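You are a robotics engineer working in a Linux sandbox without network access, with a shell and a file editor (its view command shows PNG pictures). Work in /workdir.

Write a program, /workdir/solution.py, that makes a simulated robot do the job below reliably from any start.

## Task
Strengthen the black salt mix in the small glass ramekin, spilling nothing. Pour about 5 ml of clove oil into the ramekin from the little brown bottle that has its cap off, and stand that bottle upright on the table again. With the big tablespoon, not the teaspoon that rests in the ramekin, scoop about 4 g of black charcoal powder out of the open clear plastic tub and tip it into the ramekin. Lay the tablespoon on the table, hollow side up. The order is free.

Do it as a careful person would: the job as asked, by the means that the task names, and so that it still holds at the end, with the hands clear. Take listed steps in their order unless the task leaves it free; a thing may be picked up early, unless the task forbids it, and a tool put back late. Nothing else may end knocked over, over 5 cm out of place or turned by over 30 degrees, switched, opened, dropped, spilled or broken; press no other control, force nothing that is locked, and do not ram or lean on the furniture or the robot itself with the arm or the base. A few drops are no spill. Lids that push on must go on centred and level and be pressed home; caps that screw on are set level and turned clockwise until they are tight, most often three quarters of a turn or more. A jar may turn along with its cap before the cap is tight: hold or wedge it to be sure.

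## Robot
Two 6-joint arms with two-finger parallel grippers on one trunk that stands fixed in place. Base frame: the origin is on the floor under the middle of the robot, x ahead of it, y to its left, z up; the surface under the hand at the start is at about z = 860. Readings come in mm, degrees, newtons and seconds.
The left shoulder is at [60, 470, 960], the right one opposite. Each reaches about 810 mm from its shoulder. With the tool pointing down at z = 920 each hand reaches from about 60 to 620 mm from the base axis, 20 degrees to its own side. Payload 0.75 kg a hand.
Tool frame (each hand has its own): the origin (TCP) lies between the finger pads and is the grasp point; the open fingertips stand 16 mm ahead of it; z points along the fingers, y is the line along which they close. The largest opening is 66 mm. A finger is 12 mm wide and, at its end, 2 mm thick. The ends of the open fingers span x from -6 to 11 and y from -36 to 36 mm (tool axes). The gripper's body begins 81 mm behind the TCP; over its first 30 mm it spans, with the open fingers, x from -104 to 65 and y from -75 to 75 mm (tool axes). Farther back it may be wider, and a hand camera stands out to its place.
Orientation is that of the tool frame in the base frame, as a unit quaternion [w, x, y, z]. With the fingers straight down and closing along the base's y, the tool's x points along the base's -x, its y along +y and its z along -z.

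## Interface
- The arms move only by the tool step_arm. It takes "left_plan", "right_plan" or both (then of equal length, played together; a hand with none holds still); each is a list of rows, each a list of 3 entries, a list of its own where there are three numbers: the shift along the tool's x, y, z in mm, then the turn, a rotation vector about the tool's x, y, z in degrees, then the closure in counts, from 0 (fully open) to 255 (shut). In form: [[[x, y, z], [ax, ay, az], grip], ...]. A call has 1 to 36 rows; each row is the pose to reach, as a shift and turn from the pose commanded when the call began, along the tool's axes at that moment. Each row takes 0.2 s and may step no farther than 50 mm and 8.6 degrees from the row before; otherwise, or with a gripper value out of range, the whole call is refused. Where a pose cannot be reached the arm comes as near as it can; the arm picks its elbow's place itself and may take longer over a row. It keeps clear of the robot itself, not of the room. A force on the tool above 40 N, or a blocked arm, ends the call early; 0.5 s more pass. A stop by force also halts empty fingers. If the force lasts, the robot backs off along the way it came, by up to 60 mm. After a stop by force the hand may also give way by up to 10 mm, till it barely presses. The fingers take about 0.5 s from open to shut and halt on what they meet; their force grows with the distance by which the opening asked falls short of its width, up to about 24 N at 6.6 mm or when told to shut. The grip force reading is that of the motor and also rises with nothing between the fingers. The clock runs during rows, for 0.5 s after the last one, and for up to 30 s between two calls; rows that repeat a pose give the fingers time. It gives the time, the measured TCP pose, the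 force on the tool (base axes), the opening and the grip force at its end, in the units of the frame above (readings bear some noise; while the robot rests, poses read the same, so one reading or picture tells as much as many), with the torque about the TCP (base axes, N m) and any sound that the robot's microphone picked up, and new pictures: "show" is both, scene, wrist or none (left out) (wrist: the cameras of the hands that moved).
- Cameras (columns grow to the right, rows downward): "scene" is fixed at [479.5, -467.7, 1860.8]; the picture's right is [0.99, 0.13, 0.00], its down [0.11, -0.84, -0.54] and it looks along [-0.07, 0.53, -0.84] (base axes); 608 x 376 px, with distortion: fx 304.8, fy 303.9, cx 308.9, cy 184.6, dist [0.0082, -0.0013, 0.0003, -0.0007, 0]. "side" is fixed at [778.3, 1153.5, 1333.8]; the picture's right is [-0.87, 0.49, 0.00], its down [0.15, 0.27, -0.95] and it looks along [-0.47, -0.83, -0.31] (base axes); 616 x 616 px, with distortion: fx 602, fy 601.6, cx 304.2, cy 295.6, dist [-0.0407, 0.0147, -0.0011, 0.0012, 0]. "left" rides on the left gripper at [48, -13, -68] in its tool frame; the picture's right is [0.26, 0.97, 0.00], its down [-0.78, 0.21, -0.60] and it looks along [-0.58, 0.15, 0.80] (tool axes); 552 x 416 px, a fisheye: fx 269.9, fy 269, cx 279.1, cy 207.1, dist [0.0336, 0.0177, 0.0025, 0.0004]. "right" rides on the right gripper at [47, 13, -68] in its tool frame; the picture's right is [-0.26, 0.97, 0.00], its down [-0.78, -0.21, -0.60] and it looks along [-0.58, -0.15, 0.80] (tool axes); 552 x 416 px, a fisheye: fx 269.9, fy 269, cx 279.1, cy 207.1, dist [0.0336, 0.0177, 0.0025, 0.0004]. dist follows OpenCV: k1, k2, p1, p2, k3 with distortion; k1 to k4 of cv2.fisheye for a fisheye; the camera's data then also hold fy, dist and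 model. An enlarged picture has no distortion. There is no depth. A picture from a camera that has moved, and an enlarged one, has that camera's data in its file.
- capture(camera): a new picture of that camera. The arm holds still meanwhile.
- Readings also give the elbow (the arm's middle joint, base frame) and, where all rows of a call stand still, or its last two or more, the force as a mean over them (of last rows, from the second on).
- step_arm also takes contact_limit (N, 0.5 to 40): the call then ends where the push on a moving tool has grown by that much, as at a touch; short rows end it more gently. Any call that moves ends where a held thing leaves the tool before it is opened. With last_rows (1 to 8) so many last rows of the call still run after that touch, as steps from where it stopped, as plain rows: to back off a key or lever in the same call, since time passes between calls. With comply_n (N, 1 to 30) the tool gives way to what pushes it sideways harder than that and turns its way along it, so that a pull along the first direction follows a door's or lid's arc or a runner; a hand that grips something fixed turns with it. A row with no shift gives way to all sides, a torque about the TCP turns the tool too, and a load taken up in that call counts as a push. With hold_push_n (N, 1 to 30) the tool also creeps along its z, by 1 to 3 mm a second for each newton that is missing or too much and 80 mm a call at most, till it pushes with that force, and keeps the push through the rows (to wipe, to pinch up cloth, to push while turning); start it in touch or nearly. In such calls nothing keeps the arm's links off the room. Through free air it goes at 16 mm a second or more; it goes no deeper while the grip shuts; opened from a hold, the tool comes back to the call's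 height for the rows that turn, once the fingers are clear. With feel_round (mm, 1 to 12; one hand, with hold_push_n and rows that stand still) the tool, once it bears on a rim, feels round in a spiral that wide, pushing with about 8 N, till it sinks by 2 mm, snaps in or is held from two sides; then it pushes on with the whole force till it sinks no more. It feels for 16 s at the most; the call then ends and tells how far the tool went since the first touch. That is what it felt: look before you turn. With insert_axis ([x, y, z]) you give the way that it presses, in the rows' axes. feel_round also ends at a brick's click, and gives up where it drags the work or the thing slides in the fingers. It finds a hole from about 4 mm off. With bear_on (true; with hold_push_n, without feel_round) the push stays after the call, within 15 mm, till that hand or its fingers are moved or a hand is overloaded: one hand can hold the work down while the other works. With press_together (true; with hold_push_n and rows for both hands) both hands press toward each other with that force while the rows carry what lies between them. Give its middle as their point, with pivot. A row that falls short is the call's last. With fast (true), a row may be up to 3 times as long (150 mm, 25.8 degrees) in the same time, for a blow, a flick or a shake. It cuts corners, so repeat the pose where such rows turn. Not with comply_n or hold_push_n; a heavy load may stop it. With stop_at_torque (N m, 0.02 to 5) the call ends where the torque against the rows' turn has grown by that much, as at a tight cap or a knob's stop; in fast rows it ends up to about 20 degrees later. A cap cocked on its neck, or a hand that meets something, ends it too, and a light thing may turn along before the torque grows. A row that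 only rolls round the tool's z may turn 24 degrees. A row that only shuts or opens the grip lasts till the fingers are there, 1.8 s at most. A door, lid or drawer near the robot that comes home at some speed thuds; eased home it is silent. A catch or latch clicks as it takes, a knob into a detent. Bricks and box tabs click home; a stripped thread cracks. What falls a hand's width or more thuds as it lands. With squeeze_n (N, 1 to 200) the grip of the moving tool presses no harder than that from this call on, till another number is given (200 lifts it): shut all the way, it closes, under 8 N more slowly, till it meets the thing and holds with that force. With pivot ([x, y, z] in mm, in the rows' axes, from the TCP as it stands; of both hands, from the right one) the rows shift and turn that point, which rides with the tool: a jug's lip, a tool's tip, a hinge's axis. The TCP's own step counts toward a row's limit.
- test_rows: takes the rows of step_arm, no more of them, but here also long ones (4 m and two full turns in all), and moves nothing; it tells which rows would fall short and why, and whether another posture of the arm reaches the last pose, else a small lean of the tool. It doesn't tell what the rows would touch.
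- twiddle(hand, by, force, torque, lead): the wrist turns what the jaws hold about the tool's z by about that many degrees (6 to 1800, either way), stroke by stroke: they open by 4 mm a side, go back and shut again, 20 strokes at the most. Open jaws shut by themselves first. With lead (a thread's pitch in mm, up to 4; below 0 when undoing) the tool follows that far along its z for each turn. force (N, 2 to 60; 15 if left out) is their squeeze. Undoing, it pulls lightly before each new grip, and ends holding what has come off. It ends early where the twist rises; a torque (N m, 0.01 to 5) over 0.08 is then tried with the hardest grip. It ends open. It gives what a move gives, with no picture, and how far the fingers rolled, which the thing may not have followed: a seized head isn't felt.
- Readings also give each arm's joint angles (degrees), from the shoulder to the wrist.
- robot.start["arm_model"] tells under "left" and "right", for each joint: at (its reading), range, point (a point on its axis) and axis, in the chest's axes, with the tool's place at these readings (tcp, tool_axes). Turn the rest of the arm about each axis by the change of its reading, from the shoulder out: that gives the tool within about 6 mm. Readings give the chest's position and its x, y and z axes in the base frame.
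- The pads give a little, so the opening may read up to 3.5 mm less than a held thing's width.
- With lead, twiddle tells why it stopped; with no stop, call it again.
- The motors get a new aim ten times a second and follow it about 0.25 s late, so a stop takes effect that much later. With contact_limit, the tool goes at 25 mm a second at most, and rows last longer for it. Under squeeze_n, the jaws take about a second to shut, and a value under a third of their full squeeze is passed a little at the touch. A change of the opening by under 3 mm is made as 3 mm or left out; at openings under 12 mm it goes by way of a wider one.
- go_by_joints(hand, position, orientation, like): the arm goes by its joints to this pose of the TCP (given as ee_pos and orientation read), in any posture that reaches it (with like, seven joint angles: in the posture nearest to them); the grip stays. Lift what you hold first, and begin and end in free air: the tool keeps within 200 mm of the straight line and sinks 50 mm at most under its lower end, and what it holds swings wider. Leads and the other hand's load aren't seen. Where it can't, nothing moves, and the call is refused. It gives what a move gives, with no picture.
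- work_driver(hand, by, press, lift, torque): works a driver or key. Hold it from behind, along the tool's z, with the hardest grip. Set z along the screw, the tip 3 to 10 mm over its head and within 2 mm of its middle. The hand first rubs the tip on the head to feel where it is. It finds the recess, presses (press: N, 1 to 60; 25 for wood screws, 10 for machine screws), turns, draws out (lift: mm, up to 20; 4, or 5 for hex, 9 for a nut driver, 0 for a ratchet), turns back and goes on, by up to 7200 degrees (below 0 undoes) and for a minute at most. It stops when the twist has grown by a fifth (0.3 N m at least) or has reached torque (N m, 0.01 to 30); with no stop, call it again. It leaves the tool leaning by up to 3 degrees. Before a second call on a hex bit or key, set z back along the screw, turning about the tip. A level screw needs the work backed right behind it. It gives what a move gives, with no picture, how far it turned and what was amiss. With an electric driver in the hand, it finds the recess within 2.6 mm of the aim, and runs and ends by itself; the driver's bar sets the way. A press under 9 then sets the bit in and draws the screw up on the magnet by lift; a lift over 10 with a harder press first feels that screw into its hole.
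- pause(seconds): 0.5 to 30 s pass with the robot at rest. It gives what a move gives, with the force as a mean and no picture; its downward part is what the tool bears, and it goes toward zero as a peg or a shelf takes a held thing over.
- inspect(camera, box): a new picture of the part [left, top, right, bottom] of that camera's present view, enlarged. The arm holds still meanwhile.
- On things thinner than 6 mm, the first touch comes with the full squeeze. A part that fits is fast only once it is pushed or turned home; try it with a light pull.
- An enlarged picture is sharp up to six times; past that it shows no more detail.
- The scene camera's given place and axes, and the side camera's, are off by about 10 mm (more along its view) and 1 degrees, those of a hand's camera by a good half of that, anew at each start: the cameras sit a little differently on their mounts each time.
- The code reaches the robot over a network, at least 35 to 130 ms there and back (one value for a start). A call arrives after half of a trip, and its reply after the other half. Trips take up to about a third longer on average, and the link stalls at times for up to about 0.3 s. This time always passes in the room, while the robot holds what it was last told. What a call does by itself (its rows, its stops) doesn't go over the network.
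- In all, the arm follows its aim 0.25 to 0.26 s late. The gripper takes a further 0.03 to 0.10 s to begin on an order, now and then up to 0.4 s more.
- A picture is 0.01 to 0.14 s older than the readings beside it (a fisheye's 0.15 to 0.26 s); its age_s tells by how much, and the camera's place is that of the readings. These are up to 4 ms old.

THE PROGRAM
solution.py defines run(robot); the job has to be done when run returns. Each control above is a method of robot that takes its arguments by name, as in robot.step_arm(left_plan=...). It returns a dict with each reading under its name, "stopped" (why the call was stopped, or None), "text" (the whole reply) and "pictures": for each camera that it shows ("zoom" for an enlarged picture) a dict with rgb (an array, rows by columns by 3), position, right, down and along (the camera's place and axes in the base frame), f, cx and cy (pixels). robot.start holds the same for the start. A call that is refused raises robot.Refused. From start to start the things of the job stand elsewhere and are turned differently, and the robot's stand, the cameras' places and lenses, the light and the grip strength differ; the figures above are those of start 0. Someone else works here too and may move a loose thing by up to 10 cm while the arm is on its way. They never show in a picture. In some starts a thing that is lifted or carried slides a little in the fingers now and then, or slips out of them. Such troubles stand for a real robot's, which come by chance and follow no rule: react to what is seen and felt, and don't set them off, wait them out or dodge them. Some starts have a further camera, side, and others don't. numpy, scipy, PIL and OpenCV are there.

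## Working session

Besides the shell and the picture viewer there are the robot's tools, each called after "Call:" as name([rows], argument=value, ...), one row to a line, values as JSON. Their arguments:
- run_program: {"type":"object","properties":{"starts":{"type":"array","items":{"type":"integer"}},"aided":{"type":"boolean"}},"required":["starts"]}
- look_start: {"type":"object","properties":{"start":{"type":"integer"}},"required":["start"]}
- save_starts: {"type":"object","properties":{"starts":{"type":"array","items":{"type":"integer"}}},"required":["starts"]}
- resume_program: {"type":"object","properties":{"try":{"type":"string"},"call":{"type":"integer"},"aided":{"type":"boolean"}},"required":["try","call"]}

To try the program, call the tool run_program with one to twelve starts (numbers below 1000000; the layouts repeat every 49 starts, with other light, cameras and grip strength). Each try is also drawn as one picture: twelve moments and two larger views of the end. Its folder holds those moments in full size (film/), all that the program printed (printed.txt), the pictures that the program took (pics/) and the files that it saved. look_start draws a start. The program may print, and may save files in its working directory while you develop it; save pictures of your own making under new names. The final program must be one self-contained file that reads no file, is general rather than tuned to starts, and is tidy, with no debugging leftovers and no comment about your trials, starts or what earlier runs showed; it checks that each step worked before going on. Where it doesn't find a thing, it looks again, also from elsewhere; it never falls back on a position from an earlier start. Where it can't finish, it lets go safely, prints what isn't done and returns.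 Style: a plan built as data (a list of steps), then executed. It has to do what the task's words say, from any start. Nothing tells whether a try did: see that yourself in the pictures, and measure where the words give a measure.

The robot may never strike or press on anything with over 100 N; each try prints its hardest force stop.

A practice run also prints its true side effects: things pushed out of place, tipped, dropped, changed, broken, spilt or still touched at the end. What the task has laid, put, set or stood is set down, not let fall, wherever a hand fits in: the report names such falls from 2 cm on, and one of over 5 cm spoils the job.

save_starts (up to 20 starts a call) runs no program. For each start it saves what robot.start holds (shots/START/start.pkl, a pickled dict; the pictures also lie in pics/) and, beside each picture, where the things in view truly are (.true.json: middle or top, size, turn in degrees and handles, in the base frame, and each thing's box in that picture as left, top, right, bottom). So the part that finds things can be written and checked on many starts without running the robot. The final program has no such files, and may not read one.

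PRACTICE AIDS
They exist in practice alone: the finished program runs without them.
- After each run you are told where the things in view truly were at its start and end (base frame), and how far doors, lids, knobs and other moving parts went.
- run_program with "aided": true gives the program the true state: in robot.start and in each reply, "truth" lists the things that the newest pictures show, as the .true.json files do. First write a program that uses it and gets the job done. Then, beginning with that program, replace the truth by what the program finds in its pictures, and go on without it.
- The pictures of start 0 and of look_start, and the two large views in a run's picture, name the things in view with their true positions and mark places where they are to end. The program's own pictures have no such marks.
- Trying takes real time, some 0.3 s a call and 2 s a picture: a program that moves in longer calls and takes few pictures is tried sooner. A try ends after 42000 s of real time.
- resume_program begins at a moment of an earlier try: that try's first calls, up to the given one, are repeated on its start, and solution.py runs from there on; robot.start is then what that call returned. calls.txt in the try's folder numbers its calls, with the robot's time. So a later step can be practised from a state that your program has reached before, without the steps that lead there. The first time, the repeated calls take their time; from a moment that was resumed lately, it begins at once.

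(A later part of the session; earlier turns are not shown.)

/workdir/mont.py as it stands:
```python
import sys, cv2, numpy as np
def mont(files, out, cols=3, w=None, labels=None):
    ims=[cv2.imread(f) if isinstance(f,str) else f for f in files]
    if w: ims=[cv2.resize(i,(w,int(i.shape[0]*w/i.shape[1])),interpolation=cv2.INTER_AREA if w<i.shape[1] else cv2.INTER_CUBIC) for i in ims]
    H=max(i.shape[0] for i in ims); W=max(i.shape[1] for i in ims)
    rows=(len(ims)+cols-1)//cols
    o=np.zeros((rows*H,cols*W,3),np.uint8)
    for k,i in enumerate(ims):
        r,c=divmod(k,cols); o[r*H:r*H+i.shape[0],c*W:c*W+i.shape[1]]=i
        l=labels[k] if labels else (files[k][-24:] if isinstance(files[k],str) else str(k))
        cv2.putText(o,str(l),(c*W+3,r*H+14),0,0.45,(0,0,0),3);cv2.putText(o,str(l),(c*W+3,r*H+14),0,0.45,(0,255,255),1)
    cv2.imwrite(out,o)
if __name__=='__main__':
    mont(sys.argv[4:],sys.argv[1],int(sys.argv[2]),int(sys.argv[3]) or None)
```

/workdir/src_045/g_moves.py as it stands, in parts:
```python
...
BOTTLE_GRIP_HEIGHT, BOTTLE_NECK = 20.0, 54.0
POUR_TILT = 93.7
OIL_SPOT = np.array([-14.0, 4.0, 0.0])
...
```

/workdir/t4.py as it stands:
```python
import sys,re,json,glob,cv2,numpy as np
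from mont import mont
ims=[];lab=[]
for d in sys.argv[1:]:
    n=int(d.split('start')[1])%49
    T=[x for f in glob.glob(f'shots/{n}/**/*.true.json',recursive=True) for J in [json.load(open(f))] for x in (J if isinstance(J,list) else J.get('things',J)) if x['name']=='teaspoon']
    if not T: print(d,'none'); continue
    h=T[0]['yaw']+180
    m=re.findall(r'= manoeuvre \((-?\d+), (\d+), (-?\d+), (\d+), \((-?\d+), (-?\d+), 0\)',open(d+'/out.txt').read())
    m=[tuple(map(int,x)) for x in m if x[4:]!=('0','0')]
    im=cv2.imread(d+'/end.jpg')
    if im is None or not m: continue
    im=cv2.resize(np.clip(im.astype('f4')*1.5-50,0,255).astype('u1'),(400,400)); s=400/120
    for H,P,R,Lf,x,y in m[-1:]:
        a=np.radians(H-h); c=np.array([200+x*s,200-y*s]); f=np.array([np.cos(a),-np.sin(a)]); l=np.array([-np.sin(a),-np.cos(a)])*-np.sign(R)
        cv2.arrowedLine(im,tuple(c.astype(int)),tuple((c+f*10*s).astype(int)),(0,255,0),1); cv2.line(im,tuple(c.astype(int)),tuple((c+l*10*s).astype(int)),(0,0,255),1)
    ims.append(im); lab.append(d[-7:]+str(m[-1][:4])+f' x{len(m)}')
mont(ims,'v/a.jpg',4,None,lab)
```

View /workdir/v/a.jpg

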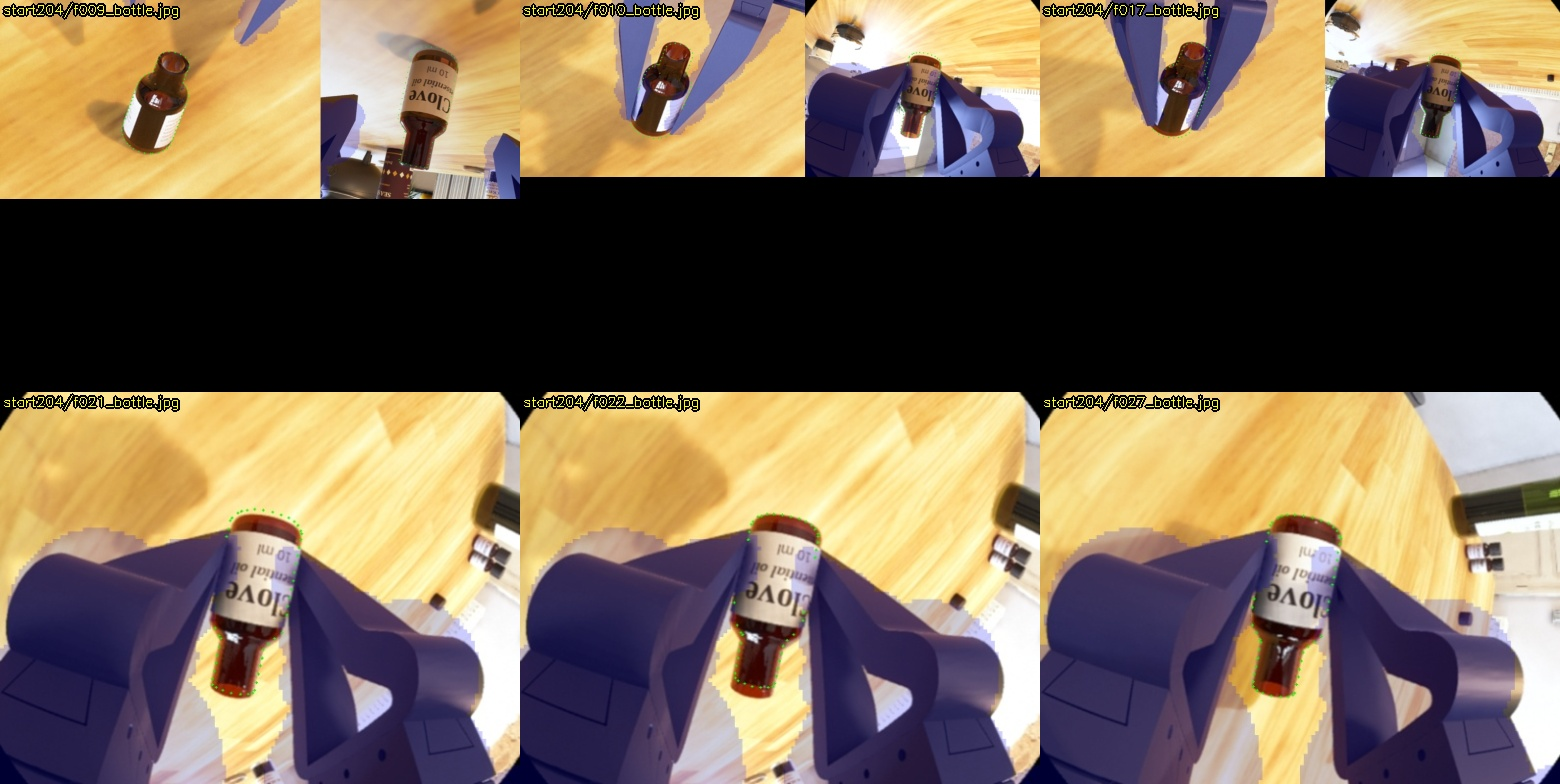

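```bash
cd /workdir; sed -i 's/^POUR_TILT = 93.7/POUR_TILT = 93.4/' src/g_moves.py; sh build.sh; cp wrap2.py solution.py
```

```text
(no output)
```

Call:
run_program(starts=[217,218,219,220,221,222,223,224,225,226,227,228])

```text
start 217: the program ran to its end; ended at 464 s after 387 calls; force stops 0; side effects: none; picture: runs/048_start217/film.png
truly, at the start (base frame, mm): clove oil bottle middle [596.0, 439.0, 890.0], turned 27.0 degrees; glass ramekin middle [450.0, 208.0, 879.0], turned -90.0 degrees; oak table top [662.0, -236.0, 860.0], turned -89.0 degrees; tablespoon middle [406.0, -83.0, 869.0], turned 20.0 degrees; charcoal tub middle [330.0, 55.0, 902.0], turned -90.0 degrees; teaspoon middle [462.0, 244.0, 897.0], turned -106.0 degrees; olive oil cap middle [756.0, 583.0, 1129.0], turned 30.0 degrees; olive oil bottle middle [756.0, 583.0, 998.0], turned 30.0 degrees
truly, at the end (base frame, mm): clove oil bottle middle [595.0, 438.0, 890.0], turned 26.0 degrees; glass ramekin middle [450.0, 208.0, 879.0], turned -90.0 degrees; oak table top [662.0, -236.0, 860.0], turned -89.0 degrees; tablespoon middle [477.0, -8.0, 869.0], turned 80.0 degrees; charcoal tub middle [330.0, 55.0, 902.0], turned -89.0 degrees; teaspoon middle [462.0, 244.0, 897.0], turned -106.0 degrees
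truly, parts that move: cauldron handle turns from 0 (shut) to 207 (open) degrees: -0 at the start, -0 to -0 on the way, -0 at the end; grinder head turns from 0 (shut) to 360 (open) degrees: 0 at the start, 0 to 0 on the way, 0 at the end
Could not take the tablespoon: the spoon is not where it should be
Done, with about 4.3 g of charcoal.

start 218: the program ran to its end; ended at 494 s after 384 calls; force stops 0; side effects: none; picture: runs/048_start218/film.png
truly, at the start (base frame, mm): clove oil bottle middle [588.0, 282.0, 890.0], turned -119.0 degrees; glass ramekin middle [446.0, 100.0, 879.0], turned -90.0 degrees; oak table top [762.0, -186.0, 860.0], turned -89.0 degrees; tablespoon middle [464.0, -137.0, 869.0], turned -9.0 degrees; charcoal tub middle [574.0, 14.0, 902.0], turned 17.0 degrees; teaspoon middle [458.0, 136.0, 897.0], turned -106.0 degrees
truly, at the end (base frame, mm): clove oil bottle middle [588.0, 281.0, 890.0], turned -120.0 degrees; glass ramekin middle [446.0, 100.0, 879.0], turned -90.0 degrees; oak table top [762.0, -186.0, 860.0], turned -89.0 degrees; tablespoon middle [519.0, -120.0, 869.0], turned -21.0 degrees; charcoal tub middle [576.0, 17.0, 902.0], turned 16.0 degrees
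truly, parts that move: cauldron handle turns from 0 (shut) to 207 (open) degrees: -0 at the start, -0 to -0 on the way, -0 at the end; grinder head turns from 0 (shut) to 360 (open) degrees: 0 at the start, 0 to 0 on the way, 0 at the end
Could not take the tablespoon: the spoon is not where it should be
Done, with about 4.4 g of charcoal.

start 219: the program ran to its end; ended at 419 s after 338 calls; force stops 0; side effects: none; picture: runs/048_start219/film.png
truly, at the start (base frame, mm): clove oil bottle middle [419.0, 442.0, 890.0], turned 115.0 degrees; glass ramekin middle [500.0, 216.0, 879.0], turned -90.0 degrees; oak table top [712.0, -186.0, 860.0], turned -89.0 degrees; tablespoon middle [487.0, -129.0, 869.0], turned 108.0 degrees; charcoal tub middle [477.0, 96.0, 902.0], turned 145.0 degrees; teaspoon middle [512.0, 252.0, 897.0], turned -106.0 degrees
truly, at the end (base frame, mm): clove oil bottle middle [418.0, 443.0, 890.0], turned 120.0 degrees; glass ramekin middle [500.0, 216.0, 879.0], turned -90.0 degrees; oak table top [712.0, -186.0, 860.0], turned -89.0 degrees; tablespoon middle [436.0, -125.0, 869.0], turned 81.0 degrees; charcoal tub middle [469.0, 89.0, 902.0], turned 142.0 degrees; teaspoon middle [513.0, 252.0, 897.0], turned -106.0 degrees
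truly, parts that move: cauldron handle turns from 0 (shut) to 207 (open) degrees: -0 at the start, -0 to -0 on the way, -0 at the end
Could not take the tablespoon: the spoon is not where it should be
Done, with about 3.6 g of charcoal.

start 220: the program ran to its end; ended at 491 s after 408 calls; force stops 0; side effects: none; picture: runs/048_start220/film.png
truly, at the start (base frame, mm): clove oil bottle middle [562.0, 353.0, 890.0], turned -85.0 degrees; glass ramekin middle [500.0, 141.0, 879.0], turned -90.0 degrees; oak table top [712.0, -236.0, 860.0], turned -89.0 degrees; tablespoon middle [439.0, -272.0, 869.0], turned -92.0 degrees; charcoal tub middle [416.0, -36.0, 902.0], turned -168.0 degrees; teaspoon middle [512.0, 177.0, 897.0], turned -106.0 degrees
truly, at the end (base frame, mm): clove oil bottle middle [562.0, 349.0, 890.0], turned -93.0 degrees; glass ramekin middle [500.0, 141.0, 879.0], turned -90.0 degrees; oak table top [712.0, -236.0, 860.0], turned -89.0 degrees; tablespoon middle [528.0, -238.0, 869.0], turned -39.0 degrees; charcoal tub middle [413.0, -35.0, 902.0], turned -166.0 degrees
truly, parts that move: cauldron handle turns from 0 (shut) to 207 (open) degrees: -0 at the start, -0 to -0 on the way, -0 at the end; grinder head turns from 0 (shut) to 360 (open) degrees: 0 at the start, 0 to 0 on the way, 0 at the end
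Could not take the tablespoon: the spoon is not where it should be
Done, with about 3.9 g of charcoal.

start 221: the program ran to its end; ended at 563 s after 427 calls; force stops 0; side effects: none; picture: runs/048_start221/film.png
truly, at the start (base frame, mm): clove oil bottle middle [593.0, 327.0, 890.0], turned 64.0 degrees; glass ramekin middle [500.0, 248.0, 879.0], turned -90.0 degrees; oak table top [712.0, -136.0, 860.0], turned -89.0 degrees; tablespoon middle [405.0, -106.0, 869.0], turned -141.0 degrees; charcoal tub middle [636.0, 155.0, 902.0], turned 78.0 degrees; teaspoon middle [512.0, 284.0, 897.0], turned -106.0 degrees
truly, at the end (base frame, mm): clove oil bottle middle [594.0, 328.0, 890.0], turned 65.0 degrees; glass ramekin middle [500.0, 248.0, 879.0], turned -90.0 degrees; oak table top [712.0, -136.0, 860.0], turned -89.0 degrees; tablespoon middle [489.0, -121.0, 869.0], turned -80.0 degrees; charcoal tub middle [635.0, 156.0, 902.0], turned 79.0 degrees; teaspoon middle [513.0, 284.0, 897.0], turned -105.0 degrees
truly, parts that move: cauldron handle turns from 0 (shut) to 207 (open) degrees: -0 at the start, -0 to -0 on the way, -0 at the end; grinder head turns from 0 (shut) to 360 (open) degrees: 0 at the start, 0 to 0 on the way, 0 at the end
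Could not take the tablespoon: the spoon is not where it should be
Done, with about 3.8 g of charcoal.

start 222: the program ran to its end; ended at 422 s after 320 calls; force stops 0; side effects: none; picture: runs/048_start222/film.png
truly, at the start (base frame, mm): clove oil bottle middle [503.0, 69.0, 890.0], turned 49.0 degrees; glass ramekin middle [420.0, 0.0, 879.0], turned -90.0 degrees; oak table top [712.0, -286.0, 860.0], turned -89.0 degrees; tablespoon middle [413.0, -432.0, 869.0], turned -60.0 degrees; charcoal tub middle [456.0, -176.0, 902.0], turned -144.0 degrees; teaspoon middle [432.0, 36.0, 897.0], turned -106.0 degrees
truly, at the end (base frame, mm): clove oil bottle middle [504.0, 68.0, 890.0], turned 61.0 degrees; glass ramekin middle [420.0, 0.0, 879.0], turned -90.0 degrees; oak table top [712.0, -286.0, 860.0], turned -89.0 degrees; tablespoon middle [411.0, -433.0, 869.0], turned -61.0 degrees; charcoal tub middle [454.0, -176.0, 902.0], turned -144.0 degrees
truly, parts that move: cauldron handle turns from 0 (shut) to 207 (open) degrees: -0 at the start, -0 to -0 on the way, -0 at the end; grinder head turns from 0 (shut) to 360 (open) degrees: 0 at the start, 0 to 0 on the way, 0 at the end
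Done, with about 3.6 g of charcoal.

start 223: the program ran to its end; ended at 367 s after 290 calls; force stops 0; side effects: none; picture: runs/048_start223/film.png
truly, at the start (base frame, mm): clove oil bottle middle [555.0, 310.0, 890.0], turned -156.0 degrees; glass ramekin middle [550.0, 54.0, 879.0], turned -90.0 degrees; oak table top [762.0, -286.0, 860.0], turned -89.0 degrees; tablespoon middle [512.0, -375.0, 869.0], turned 86.0 degrees; charcoal tub middle [575.0, -200.0, 902.0], turned 71.0 degrees; teaspoon middle [562.0, 90.0, 897.0], turned -106.0 degrees
truly, at the end (base frame, mm): clove oil bottle middle [557.0, 311.0, 890.0], turned -155.0 degrees; glass ramekin middle [550.0, 54.0, 879.0], turned -90.0 degrees; oak table top [762.0, -286.0, 860.0], turned -89.0 degrees; tablespoon middle [512.0, -376.0, 869.0], turned 86.0 degrees; charcoal tub middle [575.0, -200.0, 902.0], turned 72.0 degrees
truly, parts that move: cauldron handle turns from 0 (shut) to 207 (open) degrees: -0 at the start, -0 to -0 on the way, -0 at the end; grinder head turns from 0 (shut) to 360 (open) degrees: 0 at the start, 0 to 0 on the way, 0 at the end
Done, with about 4.0 g of charcoal.

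start 224: the program ran to its end; ended at 395 s after 263 calls; force stops 0; side effects: none; picture: runs/048_start224/film.png
truly, at the start (base frame, mm): clove oil bottle middle [589.0, 349.0, 890.0], turned 106.0 degrees; glass ramekin middle [550.0, 217.0, 879.0], turned -90.0 degrees; oak table top [762.0, -186.0, 860.0], turned -89.0 degrees; tablespoon middle [465.0, -198.0, 869.0], turned 175.0 degrees; charcoal tub middle [496.0, 13.0, 902.0], turned 164.0 degrees
truly, at the end (base frame, mm): clove oil bottle middle [590.0, 348.0, 890.0], turned 106.0 degrees; glass ramekin middle [550.0, 217.0, 879.0], turned -90.0 degrees; oak table top [762.0, -186.0, 860.0], turned -89.0 degrees; tablespoon middle [447.0, -194.0, 869.0], turned -58.0 degrees; charcoal tub middle [496.0, 13.0, 902.0], turned 164.0 degrees; teaspoon middle [563.0, 253.0, 897.0], turned -105.0 degrees
truly, parts that move: cauldron handle turns from 0 (shut) to 207 (open) degrees: -0 at the start, -0 to -0 on the way, -0 at the end; grinder head turns from 0 (shut) to 360 (open) degrees: 0 at the start, 0 to 0 on the way, 0 at the end
Done, with about 3.8 g of charcoal.

start 225: the program ran to its end; ended at 516 s after 395 calls; force stops 0; side effects: none; picture: runs/048_start225/film.png
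truly, at the start (base frame, mm): clove oil bottle middle [442.0, 142.0, 890.0], turned 111.0 degrees; glass ramekin middle [538.0, 50.0, 879.0], turned -90.0 degrees; oak table top [712.0, -236.0, 860.0], turned -89.0 degrees; tablespoon middle [461.0, -292.0, 869.0], turned -163.0 degrees; charcoal tub middle [577.0, -110.0, 902.0], turned -136.0 degrees; teaspoon middle [550.0, 86.0, 897.0], turned -106.0 degrees
truly, at the end (base frame, mm): clove oil bottle middle [443.0, 143.0, 890.0], turned 122.0 degrees; glass ramekin middle [538.0, 50.0, 879.0], turned -90.0 degrees; oak table top [712.0, -236.0, 860.0], turned -89.0 degrees; tablespoon middle [477.0, -239.0, 869.0], turned 102.0 degrees; charcoal tub middle [577.0, -112.0, 902.0], turned -139.0 degrees
truly, parts that move: cauldron handle turns from 0 (shut) to 207 (open) degrees: -0 at the start, -0 to -0 on the way, -0 at the end; grinder head turns from 0 (shut) to 360 (open) degrees: 0 at the start, 0 to 0 on the way, 0 at the end
Could not take the tablespoon: the spoon is not where it should be
Could not take the tablespoon: the right arm stopped: stopped in row 5 (right hand): the held thing left the tool; the commanded pose is now the measured one
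Done, with about 4.0 g of charcoal.

start 226: the program ran to its end; ended at 389 s after 299 calls; force stops 0; side effects: none; picture: runs/048_start226/film.png
truly, at the start (base frame, mm): clove oil bottle middle [432.0, 184.0, 890.0], turned -4.0 degrees; glass ramekin middle [500.0, -62.0, 879.0], turned -90.0 degrees; oak table top [712.0, -536.0, 860.0], turned -89.0 degrees; tablespoon middle [628.0, -317.0, 869.0], turned 81.0 degrees; charcoal tub middle [452.0, -223.0, 902.0], turned 102.0 degrees; teaspoon middle [512.0, -26.0, 897.0], turned -106.0 degrees
truly, at the end (base frame, mm): clove oil bottle middle [434.0, 184.0, 890.0], turned 4.0 degrees; glass ramekin middle [500.0, -62.0, 879.0], turned -90.0 degrees; oak table top [712.0, -536.0, 860.0], turned -89.0 degrees; tablespoon middle [630.0, -314.0, 869.0], turned 81.0 degrees; charcoal tub middle [452.0, -224.0, 902.0], turned 103.0 degrees
truly, parts that move: grinder head turns from 0 (shut) to 360 (open) degrees: 0 at the start, 0 to 0 on the way, 0 at the end; cauldron handle turns from 0 (shut) to 207 (open) degrees: -0 at the start, -0 to -0 on the way, -0 at the end
Done, with about 4.0 g of charcoal.

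start 227: the program ran to its end; ended at 453 s after 385 calls; force stops 0; side effects: none; picture: runs/048_start227/film.png
truly, at the start (base frame, mm): clove oil bottle middle [659.0, 327.0, 890.0], turned -157.0 degrees; glass ramekin middle [500.0, 142.0, 879.0], turned -90.0 degrees; oak table top [712.0, -286.0, 860.0], turned -89.0 degrees; tablespoon middle [486.0, -291.0, 869.0], turned -2.0 degrees; charcoal tub middle [432.0, -44.0, 902.0], turned 60.0 degrees; teaspoon middle [512.0, 178.0, 897.0], turned -106.0 degrees
truly, at the end (base frame, mm): clove oil bottle middle [659.0, 326.0, 890.0], turned -156.0 degrees; glass ramekin middle [500.0, 142.0, 879.0], turned -90.0 degrees; oak table top [712.0, -286.0, 860.0], turned -89.0 degrees; tablespoon middle [519.0, -364.0, 869.0], turned -21.0 degrees; charcoal tub middle [430.0, -47.0, 902.0], turned 61.0 degrees
truly, parts that move: cauldron handle turns from 0 (shut) to 207 (open) degrees: -0 at the start, -0 to -0 on the way, -0 at the end; grinder head turns from 0 (shut) to 360 (open) degrees: 0 at the start, 0 to 0 on the way, 0 at the end
Could not take the tablespoon: the spoon is not where it should be
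Done, with about 4.1 g of charcoal.

start 228: the program ran to its end; ended at 461 s after 367 calls; force stops 0; side effects: none; picture: runs/048_start228/film.png
truly, at the start (base frame, mm): clove oil bottle middle [538.0, 133.0, 890.0], turned -173.0 degrees; glass ramekin middle [412.0, 0.0, 879.0], turned -90.0 degrees; oak table top [712.0, -286.0, 860.0], turned -89.0 degrees; tablespoon middle [375.0, -410.0, 869.0], turned 137.0 degrees; charcoal tub middle [505.0, -142.0, 902.0], turned -90.0 degrees; teaspoon middle [424.0, 36.0, 897.0], turned -106.0 degrees; cauldron handle middle [755.0, -388.0, 993.0], turned to -0.0 degrees (shut 0.0, open 207.0)
truly, at the end (base frame, mm): clove oil bottle middle [538.0, 132.0, 890.0], turned -174.0 degrees; glass ramekin middle [412.0, 0.0, 879.0], turned -90.0 degrees; tablespoon middle [360.0, -319.0, 869.0], turned 121.0 degrees; charcoal tub middle [505.0, -143.0, 902.0], turned -90.0 degrees
truly, parts that move: cauldron handle turns from 0 (shut) to 207 (open) degrees: -0 at the start, -0 to -0 on the way, -0 at the end; grinder head turns from 0 (shut) to 360 (open) degrees: 0 at the start, 0 to 0 on the way, 0 at the end
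Could not stand the bottle on the table: the bottle has slid down in the fingers
Done, with about 3.6 g of charcoal.
```

```bash
cd /workdir; for s in 217 218 219 220 221 225 227; do echo == $s; grep -B6 -m1 "Could not take the tablespoon" runs/048_start$s/out.txt | grep -v missing | cut -c1-110 | sed -n '1,3p'; grep "cand spoon" runs/048_start$s/out.txt | sed -n 2p | cut -c1-50; done; python mont.py v/b.jpg 6 260 runs/048*/end.jpg; for d in runs/048*; do echo $d $(grep weigh $d/out.txt | awk '{print $3 $4}'); done
```

```text
== 217
   fit 48 call 162 spoon sr 0.59 at [407.1 -78.  860. ] d [0.2 1.1 0. ] [ 0.   0.  -0.8]
   ease right [0.4 1.8 0.3] F [-1.7 -1.4 -3.2]
   fit 49 call 166 spoon sr 0.09 at [409.  -67.4 860. ] d [5.5 9.3 0. ] [0.  0.  1.8]
   cand spoon [(466, -18, 0.82), (460, 258, 0.49),
== 218
   fit 49 call 156 spoon sr 0.60 at [ 470.8 -136.6  860. ] d [5.  0.5 0. ] [0.  0.  0.2]
   ease right [ 2.2 -4.5 -2.6] F [ 3.3  4.9 -0.2]
   fit 50 call 160 spoon sr 0.08 at [ 473.1 -137.8  860. ] d [ 2.5 -0.8  0. ] [0.  0.  1.7]
   cand spoon [(514, -96, 0.79)]
== 219
   fit 51 call 159 spoon sr 0.60 at [ 486.8 -119.9  860. ] d [4.6 0.8 0. ] [ 0.   0.  -0.6]
   ease right [1.2 0.2 0.8] F [ 0.   0.6 -2.4]
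   fit 52 call 163 spoon sr 0.10 at [ 489.5 -123.6  860. ] d [-4.3 -1.4  0. ] [ 0.   0.  -1.7]
   cand spoon [(430, -153, 0.76), (472, 132, 0.31)
== 220
   fit 49 call 165 spoon sr 0.55 at [ 434.2 -271.8  860. ] d [0.6 1.1 0. ] [0. 0. 1.]
   ease right [-0.4  1.3 -0.4] F [5.4 6.4 0.5]
   fit 50 call 169 spoon sr 0.10 at [ 432.8 -273.   860. ] d [ 1.3 -1.3  0. ] [0. 0. 0.]
   cand spoon [(508, -213, 0.68), (490, 204, 0.29)
== 221
   fit 49 call 155 spoon sr 0.62 at [ 400.9 -106.6  860. ] d [ 0.8 -0.   0. ] [0.  0.  0.2]
   ease right [ 1.2 -2.4 -2.2] F [-7.  -7.3 -4.3]
   fit 50 call 159 spoon sr 0.09 at [ 402.9 -104.9  860. ] d [-2.6 -0.1  0. ] [ 0.   0.  -0.4]
   cand spoon [(466, -138, 0.75), (532, 228, 0.29)
== 225
   fit 49 call 157 spoon sr 0.66 at [ 459.2 -293.9  860. ] d [-0.1  0.2  0. ] [ 0.  0. -0.]
   ease right [ 1.1 -2.7 -1.3] F [-0.2  0.4 -3.3]
   fit 50 call 161 spoon sr 0.06 at [ 462.  -297.2  860. ] d [-1.7  3.9 -0. ] [ 0.   0.  -0.2]
   cand spoon [(511, -228, 0.78), (508, -228, 0.33
== 227
   fit 56 call 158 spoon sr 0.53 at [ 494.6 -288.2  860. ] d [3.9 0.5 0. ] [0.  0.  0.7]
   ease right [ 0.6 -4.  -2.3] F [-2.1 -0.7 -2.3]
   fit 57 call 162 spoon sr 0.08 at [ 494.3 -294.9  860. ] d [-0.1 -6.7  0. ] [0.  0.  1.3]
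   cand spoon [(676, -681, 0.25), (502, -360, 0.23
runs/048_start217 3.23sl 2.08slsl 6.73sl 5.18slsl 0.0sl 6.06sl 4.28slsl 0.0sl
runs/048_start218 4.24sl 2.9slsl 5.63sl 4.35slsl 0.12sl
runs/048_start219 2.77sl 2.49slsl 5.46sl 3.58slsl 0.05s
runs/048_start220 3.04sl 2.58slsl 5.7sl 4.73slsl 0.0sl 4.32sl 3.48slsl 4.47sl 3.87slsl 0.0s
runs/048_start221 4.31sr 3.41srsr 6.21sr 5.03srsr 0.0sr 4.81sr 3.83srsr 0.0sr
runs/048_start222 3.16sl 2.64slsl 4.19sl 3.57slsl 0.68s
runs/048_start223 4.62sl 4.04slsl 0.47s
runs/048_start224 4.54l 3.79ll None 0.0l
runs/048_start225 3.62sl 3.32slsl 4.37sl 4.03slsl 0.0sl
runs/048_start226 4.05sl 3.41slsl 4.81sl 3.99slsl 0.0s
runs/048_start227 2.35sl 1.71slsl 4.71sl 4.1slsl None 0.0sl
runs/048_start228 3.52sl 2.97slsl 6.02sl 5.31slsl 0.0sl 4.06sl 3.6slsl 0.0sl
```

View /workdir/v/b.jpg

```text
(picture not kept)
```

```bash
cd /workdir; python t4.py runs/048*; for d in runs/046* runs/048*; do echo $d $(grep -A1 "STEP tip" $d/out.txt | grep manoe | tail -1 | cut -c12-50); done
```

```text
runs/046_start147 (30, 25, -125, 8, (10, 13, 0)) call 26
runs/046_start149 (130, 25, 125, 8, (10, -13, 0)) call 2
runs/046_start151 (10, 25, -125, 8, (10, 13, 0)) call 28
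runs/046_start153 (100, 25, 125, 8, (10, -13, 0)) call 2
runs/046_start155 (10, 25, -125, 8, (10, 13, 0)) call 28
runs/046_start157 (20, 25, -125, 8, (10, 13, 0)) call 33
runs/046_start159 (80, 25, 125, 8, (10, -13, 0)) call 24
runs/046_start161 (100, 25, 125, 8, (10, -13, 0)) call 2
runs/046_start163 (10, 25, -125, 8, (10, 13, 0)) call 33
runs/046_start165 (10, 25, -125, 8, (10, 13, 0)) call 32
runs/046_start167 (30, 25, -125, 8, (10, 13, 0)) call 40
runs/046_start182 (90, 25, 125, 8, (10, -13, 0)) call 34
runs/048_start217 (90, 25, 125, 8, (10, -13, 0)) call 33
runs/048_start218 (80, 25, 125, 8, (10, -13, 0)) call 33
runs/048_start219 (30, 25, -125, 8, (10, 13, 0)) call 29
runs/048_start220 (10, 25, -125, 8, (10, 13, 0)) call 36
runs/048_start221 (-50, 25, -125, 8, (10, -13, 0)) call
runs/048_start222 (20, 25, -125, 8, (10, 13, 0)) call 27
runs/048_start223 (80, 25, 125, 8, (4, 16, 0)) call 242
runs/048_start224 (30, 25, -125, 8, (4, 16, 0)) call 219
runs/048_start225 (80, 25, 125, 8, (10, -13, 0)) call 34
runs/048_start226 (100, 25, 125, 8, (10, -13, 0)) call 2
runs/048_start227 (20, 25, -125, 8, (10, 13, 0)) call 33
runs/048_start228 (90, 25, 125, 8, (10, -13, 0)) call 31
```

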